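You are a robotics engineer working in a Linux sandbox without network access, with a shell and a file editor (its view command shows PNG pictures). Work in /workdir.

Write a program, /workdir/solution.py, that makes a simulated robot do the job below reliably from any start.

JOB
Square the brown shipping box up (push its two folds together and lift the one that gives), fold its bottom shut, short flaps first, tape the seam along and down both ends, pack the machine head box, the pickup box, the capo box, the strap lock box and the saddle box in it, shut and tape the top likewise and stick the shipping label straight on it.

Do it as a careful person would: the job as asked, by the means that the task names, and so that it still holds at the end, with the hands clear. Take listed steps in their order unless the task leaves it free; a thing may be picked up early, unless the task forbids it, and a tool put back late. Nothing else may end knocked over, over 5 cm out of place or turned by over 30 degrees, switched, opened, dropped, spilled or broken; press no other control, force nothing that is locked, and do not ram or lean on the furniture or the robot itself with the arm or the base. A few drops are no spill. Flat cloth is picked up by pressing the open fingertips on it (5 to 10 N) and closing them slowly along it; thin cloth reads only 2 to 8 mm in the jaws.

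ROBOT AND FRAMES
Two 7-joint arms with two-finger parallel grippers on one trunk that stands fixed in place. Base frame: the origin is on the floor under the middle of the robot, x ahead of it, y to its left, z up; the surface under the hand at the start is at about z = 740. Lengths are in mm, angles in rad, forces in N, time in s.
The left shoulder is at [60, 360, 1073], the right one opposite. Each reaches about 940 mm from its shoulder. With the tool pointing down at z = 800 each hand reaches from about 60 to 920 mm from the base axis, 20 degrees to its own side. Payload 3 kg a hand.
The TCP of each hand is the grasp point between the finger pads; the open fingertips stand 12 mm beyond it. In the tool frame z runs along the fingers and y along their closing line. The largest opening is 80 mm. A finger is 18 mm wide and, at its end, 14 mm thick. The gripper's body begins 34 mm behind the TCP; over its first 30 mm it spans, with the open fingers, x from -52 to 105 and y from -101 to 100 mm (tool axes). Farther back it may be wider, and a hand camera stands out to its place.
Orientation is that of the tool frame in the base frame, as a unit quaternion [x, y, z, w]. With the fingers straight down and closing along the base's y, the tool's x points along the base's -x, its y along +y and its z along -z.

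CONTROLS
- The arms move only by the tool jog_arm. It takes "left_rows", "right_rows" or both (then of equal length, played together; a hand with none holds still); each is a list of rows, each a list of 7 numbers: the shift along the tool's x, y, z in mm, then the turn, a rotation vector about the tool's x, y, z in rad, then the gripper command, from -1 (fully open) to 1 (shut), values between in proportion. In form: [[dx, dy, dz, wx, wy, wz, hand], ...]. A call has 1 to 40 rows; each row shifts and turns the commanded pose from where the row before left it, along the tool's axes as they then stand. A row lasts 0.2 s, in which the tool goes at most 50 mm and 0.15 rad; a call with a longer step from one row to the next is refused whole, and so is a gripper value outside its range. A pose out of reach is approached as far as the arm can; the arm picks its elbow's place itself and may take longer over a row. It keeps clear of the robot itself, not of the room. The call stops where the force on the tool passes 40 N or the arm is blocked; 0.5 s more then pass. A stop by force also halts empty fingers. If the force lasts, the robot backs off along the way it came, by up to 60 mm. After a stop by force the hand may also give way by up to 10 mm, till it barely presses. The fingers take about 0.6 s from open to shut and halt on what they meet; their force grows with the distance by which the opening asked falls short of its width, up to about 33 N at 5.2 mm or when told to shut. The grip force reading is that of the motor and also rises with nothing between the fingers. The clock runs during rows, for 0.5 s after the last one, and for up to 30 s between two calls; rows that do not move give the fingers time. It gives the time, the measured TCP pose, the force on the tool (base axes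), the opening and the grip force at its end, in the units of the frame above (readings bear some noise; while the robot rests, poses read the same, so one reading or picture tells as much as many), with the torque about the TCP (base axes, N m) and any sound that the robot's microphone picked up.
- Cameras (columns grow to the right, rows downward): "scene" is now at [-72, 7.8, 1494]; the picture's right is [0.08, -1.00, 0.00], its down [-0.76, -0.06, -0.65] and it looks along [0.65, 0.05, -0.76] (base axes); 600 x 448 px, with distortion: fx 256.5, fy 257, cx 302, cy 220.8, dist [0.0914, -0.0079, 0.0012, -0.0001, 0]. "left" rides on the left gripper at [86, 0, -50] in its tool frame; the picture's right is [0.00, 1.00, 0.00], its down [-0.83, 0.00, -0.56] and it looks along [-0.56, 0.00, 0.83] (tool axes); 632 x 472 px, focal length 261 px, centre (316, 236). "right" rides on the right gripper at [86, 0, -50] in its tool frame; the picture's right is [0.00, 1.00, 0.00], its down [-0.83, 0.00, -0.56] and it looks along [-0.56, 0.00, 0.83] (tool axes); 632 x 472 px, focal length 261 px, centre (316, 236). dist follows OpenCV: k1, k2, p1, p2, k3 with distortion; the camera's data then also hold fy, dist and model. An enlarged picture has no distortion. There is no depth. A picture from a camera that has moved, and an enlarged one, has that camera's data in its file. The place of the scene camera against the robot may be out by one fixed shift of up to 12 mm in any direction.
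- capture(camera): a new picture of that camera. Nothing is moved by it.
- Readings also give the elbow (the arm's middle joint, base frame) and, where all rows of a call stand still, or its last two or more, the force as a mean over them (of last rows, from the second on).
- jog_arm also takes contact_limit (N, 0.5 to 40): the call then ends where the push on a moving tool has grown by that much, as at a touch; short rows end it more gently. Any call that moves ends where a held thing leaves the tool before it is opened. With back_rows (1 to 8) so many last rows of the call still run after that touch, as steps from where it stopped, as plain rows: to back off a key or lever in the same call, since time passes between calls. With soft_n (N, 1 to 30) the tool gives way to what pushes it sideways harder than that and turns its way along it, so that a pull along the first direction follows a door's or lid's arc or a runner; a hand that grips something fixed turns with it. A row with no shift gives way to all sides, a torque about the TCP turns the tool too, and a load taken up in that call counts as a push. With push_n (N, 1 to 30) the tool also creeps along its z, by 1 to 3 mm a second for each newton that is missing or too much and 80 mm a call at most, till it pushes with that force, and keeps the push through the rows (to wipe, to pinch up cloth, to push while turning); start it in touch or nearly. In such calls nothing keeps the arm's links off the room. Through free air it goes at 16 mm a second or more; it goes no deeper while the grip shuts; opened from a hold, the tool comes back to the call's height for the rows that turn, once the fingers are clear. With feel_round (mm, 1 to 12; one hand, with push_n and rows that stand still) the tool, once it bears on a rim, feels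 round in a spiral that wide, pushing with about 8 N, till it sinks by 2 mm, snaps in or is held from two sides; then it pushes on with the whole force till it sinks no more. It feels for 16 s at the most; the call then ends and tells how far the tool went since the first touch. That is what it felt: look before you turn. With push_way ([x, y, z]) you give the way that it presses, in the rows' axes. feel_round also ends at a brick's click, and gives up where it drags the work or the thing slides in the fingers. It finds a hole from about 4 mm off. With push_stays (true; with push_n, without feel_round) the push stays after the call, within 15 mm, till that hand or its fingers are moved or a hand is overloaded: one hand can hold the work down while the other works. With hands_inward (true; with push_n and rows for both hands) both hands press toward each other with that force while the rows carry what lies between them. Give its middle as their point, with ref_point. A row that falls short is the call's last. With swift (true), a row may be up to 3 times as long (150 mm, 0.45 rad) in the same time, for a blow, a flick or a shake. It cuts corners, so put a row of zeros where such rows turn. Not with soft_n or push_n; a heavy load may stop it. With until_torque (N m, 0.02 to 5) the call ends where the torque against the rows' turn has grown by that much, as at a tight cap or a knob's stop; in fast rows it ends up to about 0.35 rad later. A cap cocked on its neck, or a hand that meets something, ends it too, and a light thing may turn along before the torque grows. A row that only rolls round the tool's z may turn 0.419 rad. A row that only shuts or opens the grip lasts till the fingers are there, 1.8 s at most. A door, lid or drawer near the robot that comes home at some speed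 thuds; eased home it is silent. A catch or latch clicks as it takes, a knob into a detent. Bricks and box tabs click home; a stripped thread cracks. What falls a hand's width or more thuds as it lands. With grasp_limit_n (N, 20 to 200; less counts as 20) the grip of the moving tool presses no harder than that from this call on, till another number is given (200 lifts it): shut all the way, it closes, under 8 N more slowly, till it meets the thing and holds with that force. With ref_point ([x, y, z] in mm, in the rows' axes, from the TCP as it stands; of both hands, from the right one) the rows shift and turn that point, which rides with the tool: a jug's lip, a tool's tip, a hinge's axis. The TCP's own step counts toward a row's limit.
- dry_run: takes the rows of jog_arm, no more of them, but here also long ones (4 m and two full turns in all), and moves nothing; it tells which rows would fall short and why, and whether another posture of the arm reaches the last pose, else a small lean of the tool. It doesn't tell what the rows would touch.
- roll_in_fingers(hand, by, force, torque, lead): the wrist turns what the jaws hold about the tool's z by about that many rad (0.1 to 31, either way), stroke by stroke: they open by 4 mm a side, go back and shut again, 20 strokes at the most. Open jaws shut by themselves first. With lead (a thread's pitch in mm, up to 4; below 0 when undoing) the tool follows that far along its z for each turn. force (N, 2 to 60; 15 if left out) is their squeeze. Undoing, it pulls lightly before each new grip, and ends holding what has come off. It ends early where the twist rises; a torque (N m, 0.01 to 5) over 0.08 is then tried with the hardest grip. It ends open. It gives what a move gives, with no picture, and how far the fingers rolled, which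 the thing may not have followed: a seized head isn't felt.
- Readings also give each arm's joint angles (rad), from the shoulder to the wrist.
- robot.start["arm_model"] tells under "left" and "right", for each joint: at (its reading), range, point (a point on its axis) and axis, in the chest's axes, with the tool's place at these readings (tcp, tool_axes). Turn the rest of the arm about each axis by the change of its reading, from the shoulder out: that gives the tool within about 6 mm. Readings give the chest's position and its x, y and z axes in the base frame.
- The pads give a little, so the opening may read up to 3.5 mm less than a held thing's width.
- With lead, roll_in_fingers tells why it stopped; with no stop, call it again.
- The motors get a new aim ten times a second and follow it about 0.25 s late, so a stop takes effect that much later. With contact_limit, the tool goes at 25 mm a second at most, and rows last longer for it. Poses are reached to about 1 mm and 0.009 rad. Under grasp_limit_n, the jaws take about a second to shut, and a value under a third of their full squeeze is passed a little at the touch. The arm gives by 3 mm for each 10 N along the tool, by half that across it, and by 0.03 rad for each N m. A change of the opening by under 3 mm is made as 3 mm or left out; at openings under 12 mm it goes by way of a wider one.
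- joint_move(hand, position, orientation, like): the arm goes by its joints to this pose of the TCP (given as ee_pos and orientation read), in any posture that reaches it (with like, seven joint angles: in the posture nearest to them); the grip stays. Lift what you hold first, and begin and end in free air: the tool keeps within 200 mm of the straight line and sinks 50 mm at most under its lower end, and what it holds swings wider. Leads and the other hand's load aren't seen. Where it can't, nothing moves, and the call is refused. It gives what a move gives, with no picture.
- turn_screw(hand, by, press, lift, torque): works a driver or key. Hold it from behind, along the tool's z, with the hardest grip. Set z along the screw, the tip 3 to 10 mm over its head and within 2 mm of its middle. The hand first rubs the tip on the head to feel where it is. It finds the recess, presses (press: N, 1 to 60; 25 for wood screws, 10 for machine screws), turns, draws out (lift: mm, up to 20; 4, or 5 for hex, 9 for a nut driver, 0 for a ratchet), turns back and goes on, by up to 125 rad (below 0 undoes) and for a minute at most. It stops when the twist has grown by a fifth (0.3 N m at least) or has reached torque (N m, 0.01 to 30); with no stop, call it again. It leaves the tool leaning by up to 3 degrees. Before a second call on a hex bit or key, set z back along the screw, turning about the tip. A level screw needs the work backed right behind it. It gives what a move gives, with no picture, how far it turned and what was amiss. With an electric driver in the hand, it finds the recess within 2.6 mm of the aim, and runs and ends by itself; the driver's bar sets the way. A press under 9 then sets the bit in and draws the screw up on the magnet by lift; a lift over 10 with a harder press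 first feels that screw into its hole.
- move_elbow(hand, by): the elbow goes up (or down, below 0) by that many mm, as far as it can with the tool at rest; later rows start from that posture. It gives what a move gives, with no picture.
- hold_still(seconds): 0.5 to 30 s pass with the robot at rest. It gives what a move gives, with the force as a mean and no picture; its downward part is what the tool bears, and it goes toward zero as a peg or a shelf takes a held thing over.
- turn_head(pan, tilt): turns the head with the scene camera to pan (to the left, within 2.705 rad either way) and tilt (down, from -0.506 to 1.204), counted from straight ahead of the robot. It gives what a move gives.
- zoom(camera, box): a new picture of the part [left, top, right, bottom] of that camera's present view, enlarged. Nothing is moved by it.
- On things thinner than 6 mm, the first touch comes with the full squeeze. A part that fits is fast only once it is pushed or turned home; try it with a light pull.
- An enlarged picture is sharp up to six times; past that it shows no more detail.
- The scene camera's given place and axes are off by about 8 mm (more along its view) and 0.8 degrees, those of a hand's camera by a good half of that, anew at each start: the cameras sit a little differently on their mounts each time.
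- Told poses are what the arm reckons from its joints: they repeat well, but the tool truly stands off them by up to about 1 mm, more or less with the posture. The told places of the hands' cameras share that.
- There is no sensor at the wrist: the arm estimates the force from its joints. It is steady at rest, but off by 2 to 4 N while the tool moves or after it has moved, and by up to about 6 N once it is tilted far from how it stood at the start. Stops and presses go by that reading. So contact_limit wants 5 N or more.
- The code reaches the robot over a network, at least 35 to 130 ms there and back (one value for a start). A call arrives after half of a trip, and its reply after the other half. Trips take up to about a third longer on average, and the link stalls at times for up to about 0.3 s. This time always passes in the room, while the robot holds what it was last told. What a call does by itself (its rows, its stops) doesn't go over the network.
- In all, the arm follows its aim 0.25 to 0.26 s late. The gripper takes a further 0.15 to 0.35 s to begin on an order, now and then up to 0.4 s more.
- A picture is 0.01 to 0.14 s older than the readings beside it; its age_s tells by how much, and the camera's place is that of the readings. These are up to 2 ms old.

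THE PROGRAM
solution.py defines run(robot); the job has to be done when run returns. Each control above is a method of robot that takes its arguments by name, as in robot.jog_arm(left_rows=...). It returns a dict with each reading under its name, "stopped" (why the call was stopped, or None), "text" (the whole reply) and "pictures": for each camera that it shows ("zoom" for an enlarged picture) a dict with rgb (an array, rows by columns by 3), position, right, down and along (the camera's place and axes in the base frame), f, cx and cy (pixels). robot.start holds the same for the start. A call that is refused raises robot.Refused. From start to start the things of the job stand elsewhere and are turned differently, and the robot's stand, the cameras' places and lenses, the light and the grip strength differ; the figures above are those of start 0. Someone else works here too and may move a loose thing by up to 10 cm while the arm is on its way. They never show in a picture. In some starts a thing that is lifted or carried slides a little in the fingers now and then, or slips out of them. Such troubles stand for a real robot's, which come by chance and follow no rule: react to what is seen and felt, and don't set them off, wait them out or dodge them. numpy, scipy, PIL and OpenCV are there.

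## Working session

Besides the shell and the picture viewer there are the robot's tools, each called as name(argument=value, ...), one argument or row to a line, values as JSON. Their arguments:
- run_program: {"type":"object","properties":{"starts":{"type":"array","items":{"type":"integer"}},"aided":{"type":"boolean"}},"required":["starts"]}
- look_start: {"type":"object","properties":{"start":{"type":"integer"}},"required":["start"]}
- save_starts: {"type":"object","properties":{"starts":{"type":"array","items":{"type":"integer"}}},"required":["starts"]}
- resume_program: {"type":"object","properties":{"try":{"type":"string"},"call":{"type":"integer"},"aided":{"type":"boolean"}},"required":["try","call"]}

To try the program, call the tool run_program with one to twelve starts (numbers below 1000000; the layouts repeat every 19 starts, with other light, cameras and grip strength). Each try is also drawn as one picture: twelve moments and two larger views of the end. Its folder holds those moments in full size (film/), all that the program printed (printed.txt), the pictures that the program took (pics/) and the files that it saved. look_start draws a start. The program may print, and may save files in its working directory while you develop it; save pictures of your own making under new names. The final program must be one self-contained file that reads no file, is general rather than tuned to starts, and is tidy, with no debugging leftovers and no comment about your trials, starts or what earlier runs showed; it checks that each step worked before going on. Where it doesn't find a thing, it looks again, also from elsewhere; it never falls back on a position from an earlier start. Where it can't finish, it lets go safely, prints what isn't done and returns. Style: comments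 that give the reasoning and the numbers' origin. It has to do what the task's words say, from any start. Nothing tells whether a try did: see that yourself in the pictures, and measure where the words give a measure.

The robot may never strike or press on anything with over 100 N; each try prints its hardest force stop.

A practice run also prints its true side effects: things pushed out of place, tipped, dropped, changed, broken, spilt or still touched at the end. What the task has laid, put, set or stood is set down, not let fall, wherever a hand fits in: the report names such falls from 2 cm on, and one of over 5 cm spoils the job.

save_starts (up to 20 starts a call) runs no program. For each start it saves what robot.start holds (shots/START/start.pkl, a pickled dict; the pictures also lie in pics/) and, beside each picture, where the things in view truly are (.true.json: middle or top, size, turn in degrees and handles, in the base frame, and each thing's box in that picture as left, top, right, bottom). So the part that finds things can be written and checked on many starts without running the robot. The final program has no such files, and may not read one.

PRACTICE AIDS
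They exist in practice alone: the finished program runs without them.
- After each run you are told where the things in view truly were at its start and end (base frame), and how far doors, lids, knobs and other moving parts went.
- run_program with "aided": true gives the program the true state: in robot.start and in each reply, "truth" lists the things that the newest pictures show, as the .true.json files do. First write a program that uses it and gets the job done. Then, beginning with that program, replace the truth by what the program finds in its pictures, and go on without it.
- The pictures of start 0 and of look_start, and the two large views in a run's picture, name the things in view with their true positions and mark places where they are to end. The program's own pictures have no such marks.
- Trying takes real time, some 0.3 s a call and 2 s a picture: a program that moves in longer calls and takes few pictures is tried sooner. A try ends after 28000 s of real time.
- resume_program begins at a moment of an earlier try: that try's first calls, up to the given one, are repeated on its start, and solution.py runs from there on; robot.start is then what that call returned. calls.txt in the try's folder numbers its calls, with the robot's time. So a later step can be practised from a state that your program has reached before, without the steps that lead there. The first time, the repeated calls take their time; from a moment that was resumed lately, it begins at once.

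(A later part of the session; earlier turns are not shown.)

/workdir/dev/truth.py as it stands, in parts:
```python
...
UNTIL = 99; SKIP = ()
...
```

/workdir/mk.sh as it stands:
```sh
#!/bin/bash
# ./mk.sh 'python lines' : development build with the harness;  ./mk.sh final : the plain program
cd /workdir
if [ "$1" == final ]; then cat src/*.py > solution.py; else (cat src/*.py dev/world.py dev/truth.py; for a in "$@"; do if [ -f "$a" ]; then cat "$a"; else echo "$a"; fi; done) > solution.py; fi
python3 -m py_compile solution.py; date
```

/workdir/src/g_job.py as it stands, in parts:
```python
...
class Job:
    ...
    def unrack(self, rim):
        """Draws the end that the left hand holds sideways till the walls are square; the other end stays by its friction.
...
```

run_program(
  starts=[88,85,84,73,89,86,74,68],
  aided=true,
)

```text
start 88: the program ran to its end; ended at 323 s after 204 calls; force stops 0; side effects: none; picture: runs/102_start88/film.png
truly, at the start (base frame, mm): brown shipping box middle [372.0, 176.0, 742.0], turned -91.0 degrees; machine head box middle [415.0, 397.0, 759.0], turned -90.0 degrees; brown shipping box inside top [328.0, 177.0, 829.0], turned -91.0 degrees; pickup box middle [321.0, 425.0, 758.0], turned 25.0 degrees; capo box middle [485.0, 365.0, 754.0], turned 77.0 degrees; strap lock box middle [664.0, 444.0, 755.0], turned 171.0 degrees; saddle box middle [632.0, 67.0, 752.0], turned 167.0 degrees; shipping label middle [584.0, -415.0, 815.0], turned -74.0 degrees; shipping box leaflet middle [875.0, 124.0, 873.0], turned -75.0 degrees; brown shipping box back top flap middle [463.0, 2.0, 752.0], turned to 0.0 degrees (shut 90.0, open 0.0); brown shipping box front top flap middle [466.0, 174.0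, 742.0], turned to 0.0 degrees (shut 90.0, open 0.0); brown shipping box left top flap middle [463.0, 203.0, 749.0], turned to 0.0 degrees (shut 90.0, open 0.0); red tape gun middle [428.0, -192.0, 769.0], turned -3.0 degrees; brown shipping box left wall middle [373.0, 205.0, 749.0], turned to 2.0 degrees (shut 90.0, open 0.0); brown shipping box back wall middle [369.0, 4.0, 752.0], turned to 178.0 degrees (shut 90.0, open 0.0); brown shipping box left bottom flap middle [282.0, 207.0, 749.0], turned to 0.0 degrees (shut 90.0, open 0.0)
truly, at the end (base frame, mm): brown shipping box middle [436.0, 9.0, 877.0], turned -44.0 degrees; machine head box middle [415.0, 397.0, 759.0], turned -90.0 degrees; pickup box middle [321.0, 425.0, 758.0], turned 25.0 degrees; capo box middle [485.0, 365.0, 754.0], turned 77.0 degrees; strap lock box middle [664.0, 444.0, 755.0], turned 171.0 degrees; saddle box middle [602.0, 340.0, 752.0], turned -180.0 degrees; shipping label middle [584.0, -415.0, 815.0], turned -74.0 degrees; brown shipping box right bottom flap middle [551.0, 20.0, 926.0], turned to 87.4 degrees (shut 90.0, open 0.0); brown shipping box right wall middle [582.0, -10.0, 877.0], turned to 89.2 degrees (shut 90.0, open 0.0); brown shipping box back bottom flap middle [540.0, 112.0, 961.0], turned to 41.9 degrees (shut 90.0, open 0.0); brown shipping box front bottom flap middle [456.0, 30.0, 961.0], turned to 41.9 degrees (shut 90.0, open 0.0); brown shipping box left bottom flap middle [445.0, 122.0, 926.0], turned to 87.4 degrees (shut 90.0, open 0.0); brown shipping box right top flap middle [581.0, -10.0, 787.0], turned to 0.8 degrees (shut 90.0, open 0.0); brown shipping box back wall middle [560.0, 133.0, 877.0], turned to 90.8 degrees (shut 90.0, open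 0.0); brown shipping box left wall middle [414.0, 152.0, 877.0], turned to 89.2 degrees (shut 90.0, open 0.0); brown shipping box front top flap middle [437.0, 9.0, 783.0], turned to 0.9 degrees (shut 90.0, open 0.0)
truly, parts that move: brown shipping box back top flap turns from 90 (shut) to 0 (open) degrees: 0 at the start, -0.3 to 1.9 on the way, 1.5 at the end; brown shipping box front top flap turns from 90 (shut) to 0 (open) degrees: 0 at the start, 0 to 1.5 on the way, 0.9 at the end; brown shipping box left top flap turns from 90 (shut) to 0 (open) degrees: 0 at the start, -1.3 to 0 on the way, -1.3 at the end; brown shipping box left wall turns from 90 (shut) to 0 (open) degrees: 2 at the start, 2 to 100 on the way, 89.2 at the end; brown shipping box back wall turns from 90 (shut) to 0 (open) degrees: 178 at the start, 80 to 178 on the way, 90.8 at the end; brown shipping box left bottom flap turns from 90 (shut) to 0 (open) degrees: 0 at the start, -0.1 to 90.6 on the way, 87.4 at the end; brown shipping box front bottom flap turns from 90 (shut) to 0 (open) degrees: 0 at the start, -0.2 to 87.7 on the way, 41.9 at the end; brown shipping box back bottom flap turns from 90 (shut) to 0 (open) degrees: 0 at the start, -8 to 87.4 on the way, 41.9 at the end
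survey benc 651 42 -0.0 (0.95) cart [-1.2  1.1] 0.0 (1.00) leaf 781 99 -75.4 (0.97) tape [ 0.6 -0.3] -0.1 (0.90) labe [ 1.6 -1.4] 0.5 (0.80) mach [-2.1  1.8] 0.2 (0.77) pick [-1.7 -2.2] 0.3 (0.63) capo [-1.8  1. ] 0.5 (0.82) stra [1.2 1.7] -0.2 (0.93) sadd [2.  1.2] 0.2 (0.88)

start 85: the program ran to its end; ended at 276 s after 186 calls; force stops 0; side effects: none; picture: runs/102_start85/film.png
truly, at the start (base frame, mm): brown shipping box middle [412.0, 186.0, 742.0], turned -80.0 degrees; machine head box middle [425.0, 393.0, 759.0], turned 63.0 degrees; brown shipping box inside top [368.0, 178.0, 829.0], turned -80.0 degrees; pickup box middle [297.0, 440.0, 758.0], turned -85.0 degrees; capo box middle [703.0, 165.0, 754.0], turned 151.0 degrees; strap lock box middle [638.0, 311.0, 755.0], turned -166.0 degrees; saddle box middle [647.0, 50.0, 752.0], turned -29.0 degrees; shipping label middle [691.0, -357.0, 815.0], turned -65.0 degrees; brown shipping box back wall middle [443.0, 17.0, 752.0], turned to 178.0 degrees (shut 90.0, open 0.0); brown shipping box back top flap middle [536.0, 34.0, 752.0], turned to 0.0 degrees (shut 90.0, open 0.0); brown shipping box back bottom flap middle [350.0, 0.0, 752.0], turned to 0.0 degrees (shut 90.0, open 0.0); red tape gun middle [441.0, -238.0, 769.0], turned 17.0 degrees; brown shipping box left wall middle [407.0, 215.0, 749.0], turned to 2.0 degrees (shut 90.0, open 0.0); brown shipping box left top flap middle [496.0, 231.0, 749.0], turned to 0.0 degrees (shut 90.0, open 0.0); brown shipping box front top flap middle [505.0, 203.0, 742.0], turned to 0.0 degrees (shut 90.0, open 0.0); brown shipping box left bottom flap middle [318.0, 199.0, 749.0], turned to 0.0 degrees (shut 90.0, open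 0.0)
truly, at the end (base frame, mm): brown shipping box middle [459.0, -12.0, 877.0], turned -46.0 degrees; machine head box middle [425.0, 393.0, 759.0], turned 63.0 degrees; pickup box middle [297.0, 440.0, 758.0], turned -85.0 degrees; capo box middle [703.0, 165.0, 754.0], turned 151.0 degrees; strap lock box middle [638.0, 311.0, 755.0], turned -166.0 degrees; saddle box middle [560.0, 420.0, 752.0], turned 90.0 degrees; shipping label middle [691.0, -357.0, 815.0], turned -65.0 degrees; brown shipping box right bottom flap middle [574.0, -5.0, 926.0], turned to 87.5 degrees (shut 90.0, open 0.0); brown shipping box right wall middle [604.0, -37.0, 877.0], turned to 89.2 degrees (shut 90.0, open 0.0); brown shipping box back bottom flap middle [566.0, 87.0, 960.0], turned to 42.8 degrees (shut 90.0, open 0.0); brown shipping box front bottom flap middle [481.0, 8.0, 960.0], turned to 43.0 degrees (shut 90.0, open 0.0); brown shipping box left bottom flap middle [473.0, 100.0, 926.0], turned to 87.5 degrees (shut 90.0, open 0.0); brown shipping box right top flap middle [603.0, -37.0, 787.0], turned to 0.7 degrees (shut 90.0, open 0.0); brown shipping box back wall middle [588.0, 107.0, 877.0], turned to 90.8 degrees (shut 90.0, open 0.0); brown shipping box left wall middle [443.0, 132.0, 877.0], turned to 89.2 degrees (shut 90.0, open 0.0); brown shipping box front top flap middle [459.0, -12.0, 783.0], turned to 0.8 degrees (shut 90.0, open 0.0)
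truly, parts that move: brown shipping box back wall turns from 90 (shut) to 0 (open) degrees: 178 at the start, 80.5 to 178 on the way, 90.8 at the end; brown shipping box back top flap turns from 90 (shut) to 0 (open) degrees: 0 at the start, 0 to 1.6 on the way, 1.5 at the end; brown shipping box back bottom flap turns from 90 (shut) to 0 (open) degrees: 0 at the start, -8.9 to 89.2 on the way, 42.8 at the end; brown shipping box left wall turns from 90 (shut) to 0 (open) degrees: 2 at the start, 2 to 99.6 on the way, 89.2 at the end; brown shipping box left top flap turns from 90 (shut) to 0 (open) degrees: 0 at the start, -0.9 to 0 on the way, -0.9 at the end; brown shipping box front top flap turns from 90 (shut) to 0 (open) degrees: 0 at the start, 0 to 1.4 on the way, 0.8 at the end; brown shipping box left bottom flap turns from 90 (shut) to 0 (open) degrees: 0 at the start, -0.1 to 90.7 on the way, 87.5 at the end; brown shipping box front bottom flap turns from 90 (shut) to 0 (open) degrees: 0 at the start, -0.1 to 89.6 on the way, 43 at the end
survey benc 651 43 -0.2 (0.93) cart [ 1.3 -0.4] -0.1 (1.00) leaf 806 196 -85.1 (0.97) tape [ 0.1 -2.2] 0.4 (0.92) labe [ 1.2 -2.1] 0.8 (0.90) mach [-0.2 -0.2] 0.7 (0.73) pick [ 0.3 -0.3] 0.3 (0.65) capo [0.5 0.2] 0.0 (0.88) stra [0.3 0.1] -0.0 (0.90) sadd [1.4 0.6] -0.3 (0.77)

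start 84: the program ran to its end; ended at 274 s after 184 calls; force stops 0; side effects: none; picture: runs/102_start84/film.png
truly, at the start (base frame, mm): brown shipping box middle [435.0, 171.0, 742.0], turned -90.0 degrees; machine head box middle [410.0, 380.0, 759.0], turned -86.0 degrees; brown shipping box inside top [390.0, 171.0, 829.0], turned -90.0 degrees; pickup box middle [304.0, 435.0, 758.0], turned 163.0 degrees; capo box middle [490.0, 375.0, 754.0], turned -92.0 degrees; strap lock box middle [706.0, 172.0, 755.0], turned -102.0 degrees; saddle box middle [669.0, 288.0, 752.0], turned 158.0 degrees; shipping label middle [580.0, -380.0, 815.0], turned -90.0 degrees; brown shipping box back top flap middle [529.0, -1.0, 752.0], turned to 0.0 degrees (shut 90.0, open 0.0); brown shipping box back wall middle [435.0, -1.0, 752.0], turned to 178.0 degrees (shut 90.0, open 0.0); brown shipping box front top flap middle [529.0, 171.0, 742.0], turned to 0.0 degrees (shut 90.0, open 0.0); brown shipping box left top flap middle [525.0, 200.0, 749.0], turned to 0.0 degrees (shut 90.0, open 0.0); red tape gun middle [449.0, -216.0, 769.0], turned 2.0 degrees; brown shipping box back bottom flap middle [341.0, -1.0, 752.0], turned to 0.0 degrees (shut 90.0, open 0.0); brown shipping box left wall middle [435.0, 200.0, 749.0], turned to 2.0 degrees (shut 90.0, open 0.0); brown shipping box left bottom flap middle [345.0, 200.0, 749.0], turned to 0.0 degrees (shut 90.0, open 0.0)
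truly, at the end (base frame, mm): brown shipping box middle [463.0, -18.0, 877.0], turned -42.0 degrees; machine head box middle [410.0, 380.0, 759.0], turned -86.0 degrees; brown shipping box inside top [522.0, 47.0, 922.0], turned -42.0 degrees; pickup box middle [304.0, 435.0, 758.0], turned 163.0 degrees; capo box middle [490.0, 375.0, 754.0], turned -92.0 degrees; strap lock box middle [706.0, 172.0, 755.0], turned -102.0 degrees; saddle box middle [669.0, 288.0, 752.0], turned 158.0 degrees; shipping label middle [580.0, -380.0, 815.0], turned -90.0 degrees; brown shipping box right bottom flap middle [577.0, -3.0, 926.0], turned to 87.5 degrees (shut 90.0, open 0.0); brown shipping box right wall middle [609.0, -33.0, 877.0], turned to 89.1 degrees (shut 90.0, open 0.0); brown shipping box back bottom flap middle [563.0, 88.0, 960.0], turned to 42.3 degrees (shut 90.0, open 0.0); brown shipping box front bottom flap middle [483.0, 3.0, 960.0], turned to 42.4 degrees (shut 90.0, open 0.0); brown shipping box left bottom flap middle [468.0, 95.0, 926.0], turned to 87.5 degrees (shut 90.0, open 0.0); brown shipping box right top flap middle [609.0, -32.0, 787.0], turned to 0.7 degrees (shut 90.0, open 0.0); brown shipping box back wall middle [583.0, 110.0, 877.0], turned to 90.9 degrees (shut 90.0, open 0.0); brown shipping box left wall middle [436.0, 124.0, 877.0], turned to 89.1 degrees (shut 90.0, open 0.0)
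truly, parts that move: brown shipping box back top flap turns from 90 (shut) to 0 (open) degrees: 0 at the start, -0.3 to 1.7 on the way, 1.5 at the end; brown shipping box back wall turns from 90 (shut) to 0 (open) degrees: 178 at the start, 79.9 to 178 on the way, 90.9 at the end; brown shipping box front top flap turns from 90 (shut) to 0 (open) degrees: 0 at the start, -0.2 to 1.4 on the way, 1 at the end; brown shipping box left top flap turns from 90 (shut) to 0 (open) degrees: 0 at the start, -1.3 to 0 on the way, -1.3 at the end; brown shipping box back bottom flap turns from 90 (shut) to 0 (open) degrees: 0 at the start, -9.4 to 87.7 on the way, 42.3 at the end; brown shipping box left wall turns from 90 (shut) to 0 (open) degrees: 2 at the start, 2 to 100.1 on the way, 89.1 at the end; brown shipping box left bottom flap turns from 90 (shut) to 0 (open) degrees: 0 at the start, 0 to 91 on the way, 87.5 at the end; brown shipping box front bottom flap turns from 90 (shut) to 0 (open) degrees: 0 at the start, -0.2 to 88 on the way, 42.4 at the end
survey benc 652 43 -0.2 (0.96) cart [ 0.4 -0.4] 0.2 (1.00) leaf 775 130 -90.3 (0.97) tape [-0.5 -1.8] 0.1 (0.91) labe [ 1.5 -2. ] 0.3 (0.89) mach [-0.5 -1. ] -0.0 (0.88) pick [-1.5 -0.2] -0.8 (0.87) capo [-0.3 -0.7] -0.1 (0.80) stra [-0.2 -0.2] 0.3 (0.95) sadd [-0.9  0.1] 0.0 (0.88)

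start 73: the program ran to its end; ended at 277 s after 184 calls; force stops 0; side effects: none; picture: runs/102_start73/film.png
truly, at the start (base frame, mm): brown shipping box middle [597.0, 217.0, 742.0], turned -63.0 degrees; machine head box middle [630.0, 425.0, 759.0], turned -127.0 degrees; brown shipping box inside top [557.0, 197.0, 829.0], turned -63.0 degrees; pickup box middle [520.0, 476.0, 758.0], turned 89.0 degrees; capo box middle [788.0, 535.0, 754.0], turned 16.0 degrees; strap lock box middle [733.0, 437.0, 755.0], turned 74.0 degrees; saddle box middle [832.0, 309.0, 752.0], turned 115.0 degrees; shipping label middle [894.0, -311.0, 815.0], turned -117.0 degrees; brown shipping box back bottom flap middle [589.0, 22.0, 752.0], turned to 0.0 degrees (shut 90.0, open 0.0); brown shipping box front bottom flap middle [512.0, 175.0, 742.0], turned to 0.0 degrees (shut 90.0, open 0.0); brown shipping box left bottom flap middle [503.0, 203.0, 749.0], turned to 0.0 degrees (shut 90.0, open 0.0); brown shipping box back wall middle [674.0, 64.0, 752.0], turned to 178.0 degrees (shut 90.0, open 0.0); brown shipping box left wall middle [583.0, 243.0, 749.0], turned to 2.0 degrees (shut 90.0, open 0.0); brown shipping box left top flap middle [664.0, 284.0, 749.0], turned to 0.0 degrees (shut 90.0, open 0.0); brown shipping box front top flap middle [681.0, 260.0, 742.0], turned to 0.0 degrees (shut 90.0, open 0.0); brown shipping box back top flap middle [758.0, 106.0, 752.0], turned to 0.0 degrees (shut 90.0, open 0.0)
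truly, at the end (base frame, mm): brown shipping box middle [552.0, 0.0, 877.0], turned -55.0 degrees; machine head box middle [629.0, 427.0, 759.0], turned -129.0 degrees; pickup box middle [520.0, 476.0, 758.0], turned 89.0 degrees; capo box middle [788.0, 535.0, 754.0], turned 16.0 degrees; strap lock box middle [733.0, 437.0, 755.0], turned 74.0 degrees; saddle box middle [832.0, 309.0, 752.0], turned 115.0 degrees; shipping label middle [894.0, -311.0, 815.0], turned -117.0 degrees; brown shipping box right bottom flap middle [666.0, -10.0, 926.0], turned to 87.1 degrees (shut 90.0, open 0.0); brown shipping box right wall middle [691.0, -45.0, 877.0], turned to 89.5 degrees (shut 90.0, open 0.0); brown shipping box back bottom flap middle [673.0, 84.0, 961.0], turned to 41.0 degrees (shut 90.0, open 0.0); brown shipping box front bottom flap middle [575.0, 17.0, 961.0], turned to 40.8 degrees (shut 90.0, open 0.0); brown shipping box left bottom flap middle [581.0, 110.0, 926.0], turned to 87.1 degrees (shut 90.0, open 0.0); brown shipping box right top flap middle [691.0, -45.0, 787.0], turned to 0.8 degrees (shut 90.0, open 0.0); brown shipping box back wall middle [696.0, 100.0, 877.0], turned to 90.5 degrees (shut 90.0, open 0.0); brown shipping box left wall middle [557.0, 146.0, 877.0], turned to 89.5 degrees (shut 90.0, open 0.0); brown shipping box front top flap middle [552.0, 1.0, 783.0], turned to 1.3 degrees (shut 90.0, open 0.0)
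truly, parts that move: brown shipping box back bottom flap turns from 90 (shut) to 0 (open) degrees: 0 at the start, -13.6 to 85.8 on the way, 41 at the end; brown shipping box front bottom flap turns from 90 (shut) to 0 (open) degrees: 0 at the start, 0 to 85.5 on the way, 40.8 at the end; brown shipping box left bottom flap turns from 90 (shut) to 0 (open) degrees: 0 at the start, 0 to 90.3 on the way, 87.1 at the end; brown shipping box back wall turns from 90 (shut) to 0 (open) degrees: 178 at the start, 83.6 to 178 on the way, 90.5 at the end; brown shipping box left wall turns from 90 (shut) to 0 (open) degrees: 2 at the start, 2 to 96.4 on the way, 89.5 at the end; brown shipping box left top flap turns from 90 (shut) to 0 (open) degrees: 0 at the start, -1.3 to 0 on the way, -1.3 at the end; brown shipping box front top flap turns from 90 (shut) to 0 (open) degrees: 0 at the start, 0 to 1.4 on the way, 1.3 at the end; brown shipping box back top flap turns from 90 (shut) to 0 (open) degrees: 0 at the start, -0.8 to 1.1 on the way, 1.1 at the end
survey benc 852 92 -0.4 (0.95) cart [ 1.4 -0.1] 0.7 (0.99) leaf 1006 223 -85.6 (0.94) tape [ 2.1 -2.2] -0.0 (0.88) labe [3.1 1. ] 0.9 (0.93) mach [ 1.2 -1.3] 0.8 (0.68) pick [ 0.2 -2.2] 0.1 (0.82) capo [ 2.  -1.8] -0.2 (0.87) stra [-0.1 -1.6] 0.8 (0.89) sadd [-0.3 -0.5] 0.9 (0.88)

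start 89: the program ran to its end; ended at 227 s after 165 calls; force stops 0; side effects: none; picture: runs/102_start89/film.png
truly, at the start (base frame, mm): brown shipping box middle [497.0, 162.0, 742.0], turned -94.0 degrees; machine head box middle [616.0, 475.0, 759.0], turned 23.0 degrees; brown shipping box inside top [453.0, 166.0, 829.0], turned -94.0 degrees; pickup box middle [463.0, 466.0, 758.0], turned -49.0 degrees; capo box middle [633.0, 337.0, 754.0], turned 42.0 degrees; strap lock box middle [793.0, 187.0, 755.0], turned -173.0 degrees; saddle box middle [739.0, 86.0, 752.0], turned 167.0 degrees; shipping label middle [584.0, -392.0, 815.0], turned -126.0 degrees; brown shipping box back top flap middle [578.0, -16.0, 752.0], turned to 0.0 degrees (shut 90.0, open 0.0); brown shipping box back wall middle [484.0, -9.0, 752.0], turned to 178.0 degrees (shut 90.0, open 0.0); red tape gun middle [565.0, -198.0, 769.0], turned 4.0 degrees; brown shipping box left bottom flap middle [409.0, 198.0, 749.0], turned to 0.0 degrees (shut 90.0, open 0.0); brown shipping box front top flap middle [591.0, 155.0, 742.0], turned to 0.0 degrees (shut 90.0, open 0.0); brown shipping box left top flap middle [589.0, 185.0, 749.0], turned to 0.0 degrees (shut 90.0, open 0.0); brown shipping box left wall middle [499.0, 191.0, 749.0], turned to 2.0 degrees (shut 90.0, open 0.0); brown shipping box front bottom flap middle [403.0, 169.0, 742.0], turned to 0.0 degrees (shut 90.0, open 0.0)
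truly, at the end (base frame, mm): brown shipping box middle [435.0, -16.0, 877.0], turned -43.0 degrees; machine head box middle [616.0, 475.0, 759.0], turned 23.0 degrees; pickup box middle [463.0, 466.0, 758.0], turned -49.0 degrees; capo box middle [633.0, 337.0, 754.0], turned 42.0 degrees; strap lock box middle [793.0, 187.0, 755.0], turned -173.0 degrees; saddle box middle [739.0, 86.0, 752.0], turned 167.0 degrees; shipping label middle [584.0, -392.0, 815.0], turned -126.0 degrees; brown shipping box right bottom flap middle [550.0, -3.0, 926.0], turned to 87.3 degrees (shut 90.0, open 0.0); brown shipping box right wall middle [581.0, -34.0, 877.0], turned to 89.3 degrees (shut 90.0, open 0.0); brown shipping box back bottom flap middle [538.0, 89.0, 961.0], turned to 41.5 degrees (shut 90.0, open 0.0); brown shipping box front bottom flap middle [455.0, 5.0, 961.0], turned to 41.4 degrees (shut 90.0, open 0.0); brown shipping box left bottom flap middle [443.0, 97.0, 926.0], turned to 87.3 degrees (shut 90.0, open 0.0); brown shipping box right top flap middle [581.0, -33.0, 787.0], turned to 0.6 degrees (shut 90.0, open 0.0); brown shipping box back wall middle [558.0, 110.0, 877.0], turned to 90.7 degrees (shut 90.0, open 0.0); red tape gun middle [565.0, -198.0, 769.0], turned 4.0 degrees; brown shipping box left wall middle [412.0, 127.0, 877.0], turned to 89.3 degrees (shut 90.0, open 0.0)
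truly, parts that move: brown shipping box back top flap turns from 90 (shut) to 0 (open) degrees: 0 at the start, 0 to 1.5 on the way, 1.3 at the end; brown shipping box back wall turns from 90 (shut) to 0 (open) degrees: 178 at the start, 80.9 to 178 on the way, 90.7 at the end; brown shipping box left bottom flap turns from 90 (shut) to 0 (open) degrees: 0 at the start, -0.2 to 89.6 on the way, 87.3 at the end; brown shipping box front top flap turns from 90 (shut) to 0 (open) degrees: 0 at the start, 0 to 1.4 on the way, 0.7 at the end; brown shipping box left top flap turns from 90 (shut) to 0 (open) degrees: 0 at the start, -0.8 to 0 on the way, -0.8 at the end; brown shipping box left wall turns from 90 (shut) to 0 (open) degrees: 2 at the start, 2 to 99.1 on the way, 89.3 at the end; brown shipping box front bottom flap turns from 90 (shut) to 0 (open) degrees: 0 at the start, -0.1 to 86.9 on the way, 41.4 at the end; brown shipping box back bottom flap turns from 90 (shut) to 0 (open) degrees: 0 at the start, -9.3 to 87 on the way, 41.5 at the end
survey benc 751 42 0.1 (0.94) cart [-0.7  1.5] 0.3 (0.99) leaf 916 230 -86.8 (0.98) tape [ 0.2 -0.7] -0.1 (0.91) labe [ 1.4 -0.4] 0.1 (0.88) mach [-2.5 -1.3] -0.2 (0.62) pick [-0.2  2.6] -0.6 (0.80) capo [-1.7 -0.1] 0.1 (0.70) stra [-2.3  0.1] -0.6 (0.93) sadd [2.1 1.2] -1.0 (0.73)

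start 86: the program ran to its end; ended at 264 s after 190 calls; force stops 0; side effects: none; picture: runs/102_start86/film.png
truly, at the start (base frame, mm): brown shipping box middle [535.0, 171.0, 742.0], turned -90.0 degrees; machine head box middle [733.0, 194.0, 759.0], turned -51.0 degrees; brown shipping box inside top [490.0, 171.0, 829.0], turned -90.0 degrees; pickup box middle [531.0, 372.0, 758.0], turned -179.0 degrees; capo box middle [585.0, 459.0, 754.0], turned 119.0 degrees; strap lock box middle [734.0, 356.0, 755.0], turned -129.0 degrees; saddle box middle [720.0, 15.0, 752.0], turned 67.0 degrees; shipping label middle [680.0, -380.0, 815.0], turned -90.0 degrees; brown shipping box back bottom flap middle [441.0, -1.0, 752.0], turned to 0.0 degrees (shut 90.0, open 0.0); brown shipping box back wall middle [535.0, -1.0, 752.0], turned to 178.0 degrees (shut 90.0, open 0.0); brown shipping box back top flap middle [629.0, -1.0, 752.0], turned to 0.0 degrees (shut 90.0, open 0.0); red tape gun middle [548.0, -216.0, 769.0], turned 2.0 degrees; brown shipping box front bottom flap middle [441.0, 171.0, 742.0], turned to 0.0 degrees (shut 90.0, open 0.0); brown shipping box left bottom flap middle [445.0, 200.0, 749.0], turned to 0.0 degrees (shut 90.0, open 0.0); brown shipping box left wall middle [535.0, 200.0, 749.0], turned to 2.0 degrees (shut 90.0, open 0.0); brown shipping box front top flap middle [629.0, 171.0, 742.0], turned to 0.0 degrees (shut 90.0, open 0.0)
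truly, at the end (base frame, mm): brown shipping box middle [460.0, -12.0, 877.0], turned -46.0 degrees; machine head box middle [733.0, 194.0, 759.0], turned -51.0 degrees; pickup box middle [531.0, 372.0, 758.0], turned -179.0 degrees; capo box middle [585.0, 459.0, 754.0], turned 119.0 degrees; strap lock box middle [734.0, 356.0, 755.0], turned -129.0 degrees; saddle box middle [421.0, 440.0, 752.0], turned 45.0 degrees; shipping label middle [680.0, -380.0, 815.0], turned -90.0 degrees; brown shipping box right bottom flap middle [575.0, -3.0, 926.0], turned to 87.2 degrees (shut 90.0, open 0.0); brown shipping box right wall middle [606.0, -35.0, 877.0], turned to 89.4 degrees (shut 90.0, open 0.0); brown shipping box back bottom flap middle [567.0, 89.0, 961.0], turned to 41.8 degrees (shut 90.0, open 0.0); brown shipping box front bottom flap middle [481.0, 8.0, 961.0], turned to 41.7 degrees (shut 90.0, open 0.0); brown shipping box left bottom flap middle [473.0, 101.0, 926.0], turned to 87.2 degrees (shut 90.0, open 0.0); brown shipping box right top flap middle [605.0, -35.0, 787.0], turned to 0.8 degrees (shut 90.0, open 0.0); brown shipping box back wall middle [588.0, 109.0, 877.0], turned to 90.6 degrees (shut 90.0, open 0.0); brown shipping box left wall middle [443.0, 133.0, 877.0], turned to 89.4 degrees (shut 90.0, open 0.0); red tape gun middle [548.0, -216.0, 769.0], turned 2.0 degrees
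truly, parts that move: brown shipping box back bottom flap turns from 90 (shut) to 0 (open) degrees: 0 at the start, -9.5 to 87.4 on the way, 41.8 at the end; brown shipping box back wall turns from 90 (shut) to 0 (open) degrees: 178 at the start, 80.2 to 178 on the way, 90.6 at the end; brown shipping box back top flap turns from 90 (shut) to 0 (open) degrees: 0 at the start, -0.3 to 1.8 on the way, 1.7 at the end; brown shipping box front bottom flap turns from 90 (shut) to 0 (open) degrees: 0 at the start, 0 to 87.3 on the way, 41.7 at the end; brown shipping box left bottom flap turns from 90 (shut) to 0 (open) degrees: 0 at the start, 0 to 90.7 on the way, 87.2 at the end; brown shipping box left wall turns from 90 (shut) to 0 (open) degrees: 2 at the start, 2 to 99.8 on the way, 89.4 at the end; brown shipping box front top flap turns from 90 (shut) to 0 (open) degrees: 0 at the start, 0 to 1.5 on the way, 0.6 at the end; brown shipping box left top flap turns from 90 (shut) to 0 (open) degrees: 0 at the start, -1.2 to 0 on the way, -1.2 at the end
survey benc 752 42 0.1 (0.95) cart [-0.9  0.1] -0.1 (1.00) leaf 875 129 -89.9 (0.97) tape [-0.6 -0.7] -0.1 (0.91) labe [-0.2 -0.9] -0.0 (0.90) mach [-0.   1.4] -0.3 (0.88) pick [-1.1 -2.2] -0.2 (0.76) capo [-1.4  2. ] -0.3 (0.88) stra [-1.6  0.2] 0.5 (0.81) sadd [-0.8  0.4] -0.3 (0.85)

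start 74: the program ran to its end; ended at 327 s after 200 calls; force stops 0; side effects: none; picture: runs/102_start74/film.png
truly, at the start (base frame, mm): brown shipping box middle [435.0, 171.0, 742.0], turned -90.0 degrees; machine head box middle [517.0, 427.0, 759.0], turned 6.0 degrees; brown shipping box inside top [390.0, 171.0, 829.0], turned -90.0 degrees; pickup box middle [394.0, 384.0, 758.0], turned 89.0 degrees; capo box middle [661.0, 376.0, 754.0], turned -173.0 degrees; strap lock box middle [610.0, 221.0, 755.0], turned 105.0 degrees; saddle box middle [696.0, 219.0, 752.0], turned -55.0 degrees; shipping label middle [580.0, -380.0, 815.0], turned -90.0 degrees; brown shipping box back wall middle [435.0, -1.0, 752.0], turned to 178.0 degrees (shut 90.0, open 0.0); brown shipping box back bottom flap middle [341.0, -1.0, 752.0], turned to 0.0 degrees (shut 90.0, open 0.0); brown shipping box back top flap middle [529.0, -1.0, 752.0], turned to 0.0 degrees (shut 90.0, open 0.0); red tape gun middle [449.0, -216.0, 769.0], turned 2.0 degrees; brown shipping box front bottom flap middle [341.0, 171.0, 742.0], turned to 0.0 degrees (shut 90.0, open 0.0); brown shipping box left wall middle [435.0, 200.0, 749.0], turned to 2.0 degrees (shut 90.0, open 0.0); brown shipping box left bottom flap middle [345.0, 200.0, 749.0], turned to 0.0 degrees (shut 90.0, open 0.0); brown shipping box front top flap middle [529.0, 171.0, 742.0], turned to 0.0 degrees (shut 90.0, open 0.0)
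truly, at the end (base frame, mm): brown shipping box middle [462.0, -15.0, 877.0], turned -45.0 degrees; machine head box middle [517.0, 427.0, 759.0], turned 6.0 degrees; brown shipping box inside top [524.0, 46.0, 922.0], turned -45.0 degrees; pickup box middle [394.0, 384.0, 758.0], turned 89.0 degrees; capo box middle [661.0, 376.0, 754.0], turned -173.0 degrees; strap lock box middle [544.0, 341.0, 755.0], turned -104.0 degrees; saddle box middle [696.0, 219.0, 752.0], turned -55.0 degrees; shipping label middle [580.0, -380.0, 815.0], turned -90.0 degrees; brown shipping box right bottom flap middle [576.0, -6.0, 927.0], turned to 86.6 degrees (shut 90.0, open 0.0); brown shipping box right wall middle [607.0, -37.0, 877.0], turned to 89.9 degrees (shut 90.0, open 0.0); brown shipping box front bottom flap middle [482.0, 5.0, 961.0], turned to 40.7 degrees (shut 90.0, open 0.0); brown shipping box back bottom flap middle [567.0, 88.0, 961.0], turned to 41.1 degrees (shut 90.0, open 0.0); brown shipping box left bottom flap middle [473.0, 99.0, 927.0], turned to 86.6 degrees (shut 90.0, open 0.0); brown shipping box right top flap middle [606.0, -37.0, 787.0], turned to 0.6 degrees (shut 90.0, open 0.0); brown shipping box back wall middle [587.0, 108.0, 877.0], turned to 90.1 degrees (shut 90.0, open 0.0); brown shipping box left wall middle [443.0, 130.0, 877.0], turned to 89.9 degrees (shut 90.0, open 0.0)
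truly, parts that move: brown shipping box back wall turns from 90 (shut) to 0 (open) degrees: 178 at the start, 79.2 to 178 on the way, 90.1 at the end; brown shipping box back bottom flap turns from 90 (shut) to 0 (open) degrees: 0 at the start, -9.3 to 86.2 on the way, 41.1 at the end; brown shipping box back top flap turns from 90 (shut) to 0 (open) degrees: 0 at the start, 0 to 1.5 on the way, 1.5 at the end; brown shipping box front bottom flap turns from 90 (shut) to 0 (open) degrees: 0 at the start, 0 to 85.7 on the way, 40.7 at the end; brown shipping box left wall turns from 90 (shut) to 0 (open) degrees: 2 at the start, 2 to 100.8 on the way, 89.9 at the end; brown shipping box left bottom flap turns from 90 (shut) to 0 (open) degrees: 0 at the start, 0 to 90.1 on the way, 86.6 at the end; brown shipping box front top flap turns from 90 (shut) to 0 (open) degrees: 0 at the start, 0 to 1.4 on the way, 0.9 at the end; brown shipping box left top flap turns from 90 (shut) to 0 (open) degrees: 0 at the start, -0.8 to 0 on the way, -0.8 at the end
survey benc 652 44 0.0 (0.98) cart [1.1 0.1] -0.0 (1.00) leaf 775 131 -90.1 (0.97) tape [-0.1 -2.6] -0.1 (0.90) labe [ 0.3 -2.9] 0.1 (0.92) mach [-1.2 -0.3] -0.8 (0.80) pick [0.  0.6] -0.1 (0.85) capo [-0.5  0.6] -0.7 (0.87) stra [1.  0.4] -0.1 (0.83) sadd [1.3 0.7] -0.1 (0.78)

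start 68: the program ran to its end; ended at 346 s after 215 calls; force stops 0; side effects: none; picture: runs/102_start68/film.png
truly, at the start (base frame, mm): brown shipping box middle [418.0, 205.0, 742.0], turned -65.0 degrees; machine head box middle [504.0, 436.0, 759.0], turned -84.0 degrees; brown shipping box inside top [378.0, 186.0, 829.0], turned -65.0 degrees; pickup box middle [370.0, 399.0, 758.0], turned 35.0 degrees; capo box middle [705.0, 399.0, 754.0], turned 84.0 degrees; strap lock box middle [655.0, 276.0, 755.0], turned -50.0 degrees; saddle box middle [691.0, -63.0, 752.0], turned 75.0 degrees; shipping label middle [489.0, -379.0, 815.0], turned -111.0 degrees; brown shipping box back top flap middle [577.0, 90.0, 752.0], turned to 0.0 degrees (shut 90.0, open 0.0); brown shipping box back wall middle [492.0, 49.0, 752.0], turned to 178.0 degrees (shut 90.0, open 0.0); brown shipping box left wall middle [406.0, 231.0, 749.0], turned to 2.0 degrees (shut 90.0, open 0.0); brown shipping box back bottom flap middle [407.0, 9.0, 752.0], turned to 0.0 degrees (shut 90.0, open 0.0); shipping box leaflet middle [868.0, 75.0, 873.0], turned -97.0 degrees; brown shipping box left bottom flap middle [324.0, 192.0, 749.0], turned to 0.0 degrees (shut 90.0, open 0.0); brown shipping box left top flap middle [488.0, 270.0, 749.0], turned to 0.0 degrees (shut 90.0, open 0.0); red tape gun middle [516.0, -208.0, 769.0], turned 5.0 degrees
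truly, at the end (base frame, mm): brown shipping box middle [459.0, -15.0, 877.0], turned -46.0 degrees; machine head box middle [504.0, 436.0, 759.0], turned -84.0 degrees; brown shipping box inside top [522.0, 47.0, 922.0], turned -46.0 degrees; pickup box middle [370.0, 399.0, 758.0], turned 35.0 degrees; capo box middle [705.0, 399.0, 754.0], turned 84.0 degrees; strap lock box middle [655.0, 276.0, 755.0], turned -50.0 degrees; saddle box middle [603.0, 398.0, 752.0], turned -80.0 degrees; shipping label middle [489.0, -379.0, 815.0], turned -111.0 degrees; brown shipping box right bottom flap middle [574.0, -6.0, 926.0], turned to 87.6 degrees (shut 90.0, open 0.0); brown shipping box right wall middle [604.0, -38.0, 877.0], turned to 89.1 degrees (shut 90.0, open 0.0); brown shipping box back bottom flap middle [565.0, 85.0, 960.0], turned to 42.7 degrees (shut 90.0, open 0.0); brown shipping box front bottom flap middle [480.0, 6.0, 960.0], turned to 42.6 degrees (shut 90.0, open 0.0); brown shipping box left bottom flap middle [471.0, 98.0, 926.0], turned to 87.5 degrees (shut 90.0, open 0.0); brown shipping box right top flap middle [604.0, -38.0, 787.0], turned to 0.5 degrees (shut 90.0, open 0.0); brown shipping box back wall middle [586.0, 106.0, 877.0], turned to 90.9 degrees (shut 90.0, open 0.0); brown shipping box left wall middle [441.0, 130.0, 877.0], turned to 89.1 degrees (shut 90.0, open 0.0)
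truly, parts that move: brown shipping box back top flap turns from 90 (shut) to 0 (open) degrees: 0 at the start, 0 to 0.1 on the way, 0.1 at the end; brown shipping box back wall turns from 90 (shut) to 0 (open) degrees: 178 at the start, 83 to 178 on the way, 90.9 at the end; brown shipping box left wall turns from 90 (shut) to 0 (open) degrees: 2 at the start, 2 to 97 on the way, 89.1 at the end; brown shipping box back bottom flap turns from 90 (shut) to 0 (open) degrees: 0 at the start, -9.7 to 88.8 on the way, 42.7 at the end; brown shipping box left bottom flap turns from 90 (shut) to 0 (open) degrees: 0 at the start, -0.3 to 90.9 on the way, 87.5 at the end; brown shipping box left top flap turns from 90 (shut) to 0 (open) degrees: 0 at the start, -0.6 to 0 on the way, -0.6 at the end; brown shipping box front top flap turns from 90 (shut) to 0 (open) degrees: 0 at the start, 0 to 1.4 on the way, 1 at the end; brown shipping box front bottom flap turns from 90 (shut) to 0 (open) degrees: 0 at the start, -0.3 to 88.6 on the way, 42.6 at the end
survey benc 651 42 -0.1 (0.96) cart [0.  0.2] -0.2 (1.00) leaf 774 85 -97.0 (0.97) tape [ 0.8 -0.7] 0.4 (0.86) labe [ 2.3 -0.9] 0.0 (0.94) mach [-1.7  1.5] 0.3 (0.81) pick [-0.8 -0.9] -0.9 (0.82) capo [-1.3  0.6] 0.6 (0.85) stra [ 0.1 -2.2] 1.0 (0.90) sadd [-1.1  2.1] 0.2 (0.80)
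```

```bash
cd /workdir
for s in 88 85 84 73 89 86 74 68; do echo "--- $s"; grep -h "leant\|Could not" runs/102_start$s/trace.txt | cut -c1-150; awk '/== step 2/{f=1} /== step 3/{f=0} f&&/move\(push|look.*carton.*\] ERR|plan/' runs/102_start$s/trace.txt | sed 's/  */ /g' | cut -c1-170; awk '/== step 5/{f=1} f&&/move\(bend/{g=1} g&&/move\(across/{exit} g&&/look|peek|move\(push/' runs/102_start$s/trace.txt | sed 's/  */ /g; s/877.0\]//; s/BOX//; s/t90//' | cut -c1-150; done
```

```text
--- 88
 plan (25,) 0.2
 192 #93 move(push) l F[-1.6 3. 0.5] d[ 0.6 1.2 -0.7] T0.04 w39.8 | r F[ 1. -3.1 5.9] d[-0.1 -0.1 2.1] T-0.07 w9.9
 look #97 carton slr share 0.92 of 1970 moved [ 7.6 -1.5] 0.3 [31.4] ERR [-1.2 0.5] -0.2 BOX [371.0, 170.0, 742.0] y-91.0 t0 lw:31.2 rw:31.2 3s
 peek #167  [435.0, 7.0,  y-42.0  lbf:32 lw:88.4 rw:88.4
 look #170 carton slr share 0.86 of 2229 moved [0.5 1.6] 1.5 [88.3] ERR [2.1 1.7] 0.3  [435.0, 7.0,  y-42.0  lbf:32.1 lw:88.4 rw:88.4 3s
 peek #172  [437.0, 10.0,  y-44.0  lbf:32 lw:89.8 rw:89.8
 282 #173 move(push, step=8) r F[-0.4 1.1 4.7] d[0.3 0.1 3.4] T0.16 w0.0
 peek #174  [437.0, 11.0, 878.0] y-43.0  lbf:32.5 lw:89.3 rbf:84.7 rw:89.3
 peek #177  [438.0, 11.0,  y-44.0  lbf:90 lw:88 rbf:90.1 rw:88
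--- 85
 plan (25,) 0.4
 144 #76 move(push) l F[-0.6 5.6 2.8] d[-0.4 1.5 -0.9] T-0.21 w40.2 | r F[ 2.1 -2.8 7.7] d[0. 0.1 2.2] T0.28 w10.5
 look #80 carton slr share 0.96 of 2526 moved [ 6.6 -0.6] 0.1 [31.4] ERR [-0.3 1. ] 0.9 BOX [413.0, 182.0, 742.0] y-79.0 t0 lw:31.1 rw:31.1 3s
 peek #150  [456.0, -14.0,  y-44.0  lbf:31.7 lw:88 rw:88
 look #153 carton slr share 0.88 of 2233 moved [1. 3.4] 2.0 [88.1] ERR [1.4 0.2] 0.6  [456.0, -14.0,  y-44.0  lbf:31.8 lw:88 rw:88 5s
 peek #155  [458.0, -10.0,  y-46.0  lbf:31.8 lw:89.3 rw:89.3
 233 #156 move(push, step=8) l F[-3.5 3.4 1.2] d[-0.3 -0.6 0.4] T-0.35 w3.5 | r F[ 2.4 -2.9 9.3] d[-0.1 1.1 3.7] T-0.07 w0.0
 peek #157  [458.0, -9.0, 878.0] y-45.0  lbf:32.4 lw:88.7 rbf:84.4 rw:88.7
 peek #160  [460.0, -11.0,  y-46.0  lbf:90.2 lw:87.8 rbf:90.3 rw:87.8
--- 84
 plan (0,) 0.7
 142 #73 move(push) l F[ 0. 2.5 -1.7] d[ 0.1 1.4 -0.5] T0.10 w40.0 | r F[ 0.2 -4.3 6. ] d[-0.4 -0.1 1.9] T0.09 w10.1
 look #77 carton slr share 0.93 of 2791 moved [6.9 0.8] -0.2 [31.4] ERR [-0.3 -0. ] 0.4 BOX [435.0, 166.0, 742.0] y-90.0 t0 lw:31.3 rw:31.3 4s
 peek #147  [460.0, -20.0,  y-41.0  lbf:31.8 lw:88.5 rw:88.4
 look #150 carton slr share 0.89 of 2208 moved [1.2 1.8] 1.6 [88.6] ERR [ 2.5 -0. ] -0.1  [460.0, -20.0,  y-41.0  lbf:31.8 lw:88.4 rw:88.4 4s
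 peek #152  [461.0, -17.0, 878.0] y-42.0  lbf:31.7 lw:89.7 rw:89.7
 231 #153 move(push, step=8) r F[ 2.1 -0.6 7.6] d[-0.1 0.3 3.1] T-0.22 w0.0
 peek #154  [461.0, -16.0, 878.0] y-42.0  lbf:32.4 lw:89 rbf:85.1 rw:89
 peek #157  [463.0, -17.0,  y-42.0  lbf:90.5 lw:88 rbf:90.7 rw:88
--- 73
 plan (0,) 0.5
 140 #74 move(push) l F[-2.9 4.9 3.2] d[-0.8 2.4 0.5] T-0.38 w40.0 | r F[ 2.3 -3.8 8.3] d[ 1.4 -0.9 4.8] T0.27 w9.9
 look #78 carton slr share 0.93 of 2520 moved [ 7.6 -0. ] -0.1 [28.8] ERR [-0.7 -0.6] 0.8 BOX [598.0, 214.0, 742.0] y-63.0 t0 lw:28.6 rw:28.6 4s
 peek #147  [545.0, -2.0,  y-52.0  bbf:-4.7 lbf:31.9 lw:86.5 rw:86.5
 look #150 carton slr share 0.93 of 2143 moved [1. 6.3] 3.5 [86.9] ERR [ 1.9 -1.4] 0.3  [545.0, -3.0, 878.0] y-52.0  bbf:-4.7 lbf:31.9 lw:86.4 rw:86.4
 peek #152  [550.0, 2.0, 878.0] y-54.0  bbf:-4.7 lbf:32.2 lw:89 rw:89
 236 #153 move(push, step=8) l F[-2.2 -1.1 4.7] d[ 0. -0.2 0.1] T-0.45 w3.4 | r F[ 0.5 -1. 4.7] d[-0.1 1.6 3.1] T0.24 w0.0
 peek #154  [551.0, 4.0, 878.0] y-53.0  bbf:-4.7 lbf:32.5 lw:87.9 rbf:85.9 rw:87.9
 peek #157  [552.0, 2.0,  y-53.0  bbf:-4.7 lbf:90.1 lw:87.8 rbf:90.1 rw:87.8
--- 89
 plan (-25,) 1.5
 102 #55 move(push) l F[ 0.3 5.7 -0.7] d[ 0.1 2. -0.6] T-0.36 w40.0 | r F[-2.6 -2.6 4.6] d[ 0.6 -0. 2.6] T-0.41 w10.3
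 look #59 carton slr share 0.97 of 2156 moved [8.1 3. ] -0.4 [30.5] ERR [-1.5 0.3] -0.3 BOX [498.0, 156.0, 742.0] y-95.0 t0 lw:30.5 rw:30.5 6s
 peek #129  [434.0, -18.0,  y-42.0  lbf:31.7 lw:89 rw:89
 look #132 carton slr share 0.89 of 2175 moved [0.8 3.2] 1.2 [88.8] ERR [1.4 0.6] 0.1  [434.0, -18.0,  y-42.0  lbf:31.7 lw:89 rw:89 4s
 peek #134  [435.0, -17.0, 878.0] y-43.0  lbf:31.7 lw:89.9 rw:89.9
 189 #135 move(push, step=8) r F[-1.4 1.7 6.8] d[0.3 0.7 2.8] T-0.49 w0.0
 peek #136  [435.0, -15.0, 878.0] y-43.0  lbf:32.5 lw:89.5 rbf:85.1 rw:89.5
 peek #139  [435.0, -15.0,  y-43.0  lbf:89.4 lw:88.3 rbf:89.6 rw:88.3
--- 86
 plan (0,) 0.9
 136 #78 move(push) l F[ 0.3 4.6 -1. ] d[ 0.2 1. -0.3] T-0.35 w40.2 | r F[-3. -0.2 6.2] d[ 0.2 -0.2 2. ] T-0.25 w10.0
 look #82 carton slr share 0.95 of 2819 moved [9. 0.1] 0.1 [31.6] ERR [-2.3 0.5] -0.1 BOX [536.0, 165.0, 742.0] y-90.0 t0 lw:31 rw:31 6s
 peek #153  [458.0, -16.0, 878.0] y-43.0  lbf:31.8 lw:87.8 rw:87.8
 look #156 carton slr share 0.91 of 2222 moved [1.6 4.8] 2.7 [87.6] ERR [0.7 0. ] 0.4  [458.0, -16.0, 878.0] y-43.0  lbf:31.9 lw:87.8 rw:87.8 4s
 peek #158  [461.0, -11.0,  y-45.0  lbf:32.1 lw:89.6 rw:89.6
 222 #159 move(push, step=8) r F[-2.9 0.5 8.3] d[0.1 0. 3.8] T-0.49 w0.0
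 peek #160  [461.0, -10.0, 878.0] y-45.0  lbf:32.6 lw:89.1 rbf:83.3 rw:89.1
 peek #163  [461.0, -10.0,  y-45.0  lbf:90.5 lw:88.1 rbf:90.7 rw:88.1
--- 74
 plan (0,) 1.0
 183 #88 move(push) l F[-0.4 1.9 -1.4] d[ 0.4 1.3 -0.2] T0.05 w39.6 | r F[-0.9 -4.1 8.2] d[ 0.2 -0.1 1.4] T0.29 w10.1
 look #92 carton slr share 0.95 of 2752 moved [ 8.1 -0.8] 0.2 [32.1] ERR [-0.3 -0.2] -0.2 BOX [435.0, 166.0, 742.0] y-90.0 t0 lw:31.8 rw:31.8 3s
 peek #163  [457.0, -15.0,  y-44.0  lbf:31.8 lw:88.1 rw:88.1
 look #166 carton slr share 0.92 of 2213 moved [1.1 2.7] 2.2 [88.1] ERR [ 2.1 -0. ] -0.4  [457.0, -15.0,  y-44.0  lbf:31.7 lw:88.1 rw:88.1 4s
 peek #168  [459.0, -12.0,  y-45.0  lbf:31.9 lw:89.9 rw:89.9
 279 #169 move(push, step=8) r F[-0.3 0.4 9.1] d[-0.1 0.1 3.3] T-0.26 w0.0
 peek #170  [459.0, -11.0, 878.0] y-45.0  lbf:32.4 lw:89.2 rbf:84.6 rw:89.2
 peek #173  [463.0, -14.0,  y-45.0  lbf:89.7 lw:88.8 rbf:89.8 rw:88.8
--- 68
 plan (25,) 0.0
 207 #100 move(push) l F[-3.6 5.6 0.8] d[-0.6 2.2 0.6] T-0.46 w39.8 | r F[ 1.7 -3.6 6. ] d[ 1.7 -3.1 3.7] T0.03 w9.9
 look #104 carton slr share 0.90 of 2022 moved [34.8 0.8] -0.0 [28.5] ERR [-1.1 -0.4] -0.1 BOX [432.0, 177.0, 742.0] y-65.0 t0 lw:28.5 rw:28.5 3s
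 peek #178  [455.0, -15.0,  y-45.0  lbf:31.7 lw:88.5 rw:88.5
 look #181 carton slr share 0.92 of 2223 moved [0.6 2.5] 1.6 [88.6] ERR [2.2 0.1] -0.2  [455.0, -15.0,  y-45.0  lbf:31.9 lw:88.5 rw:88.5 4s
 peek #183  [457.0, -13.0, 878.0] y-46.0  lbf:31.9 lw:89.7 rw:89.7
 306 #184 move(push, step=8) r F[-0.3 2. 11.2] d[-0. 0.4 3. ] T-0.19 w0.0
 peek #185  [456.0, -11.0, 878.0] y-45.0  lbf:32.5 lw:89.1 rbf:84.5 rw:89.1
 peek #188  [459.0, -13.0,  y-46.0  lbf:90.7 lw:88.2 rbf:90.8 rw:88.2
```

```bash
cd /workdir; ./mk.sh; cat > dev/brief.sh <<'EOF'
#!/bin/bash
# dev/brief.sh RUN : the unusual lines of each trace
for d in /workdir/runs/$1_start*; do echo "--- $(basename $d) $(grep -c . $d/trace.txt)"; grep -h "Could not\|leant\|REFUSED\|UNSEEN\|FAILED\|thud\|Traceback\|askew" $d/trace.txt | cut -c1-170 | head -${2:-8}; done
EOF
chmod +x dev/brief.sh
```

```text
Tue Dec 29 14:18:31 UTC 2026
```

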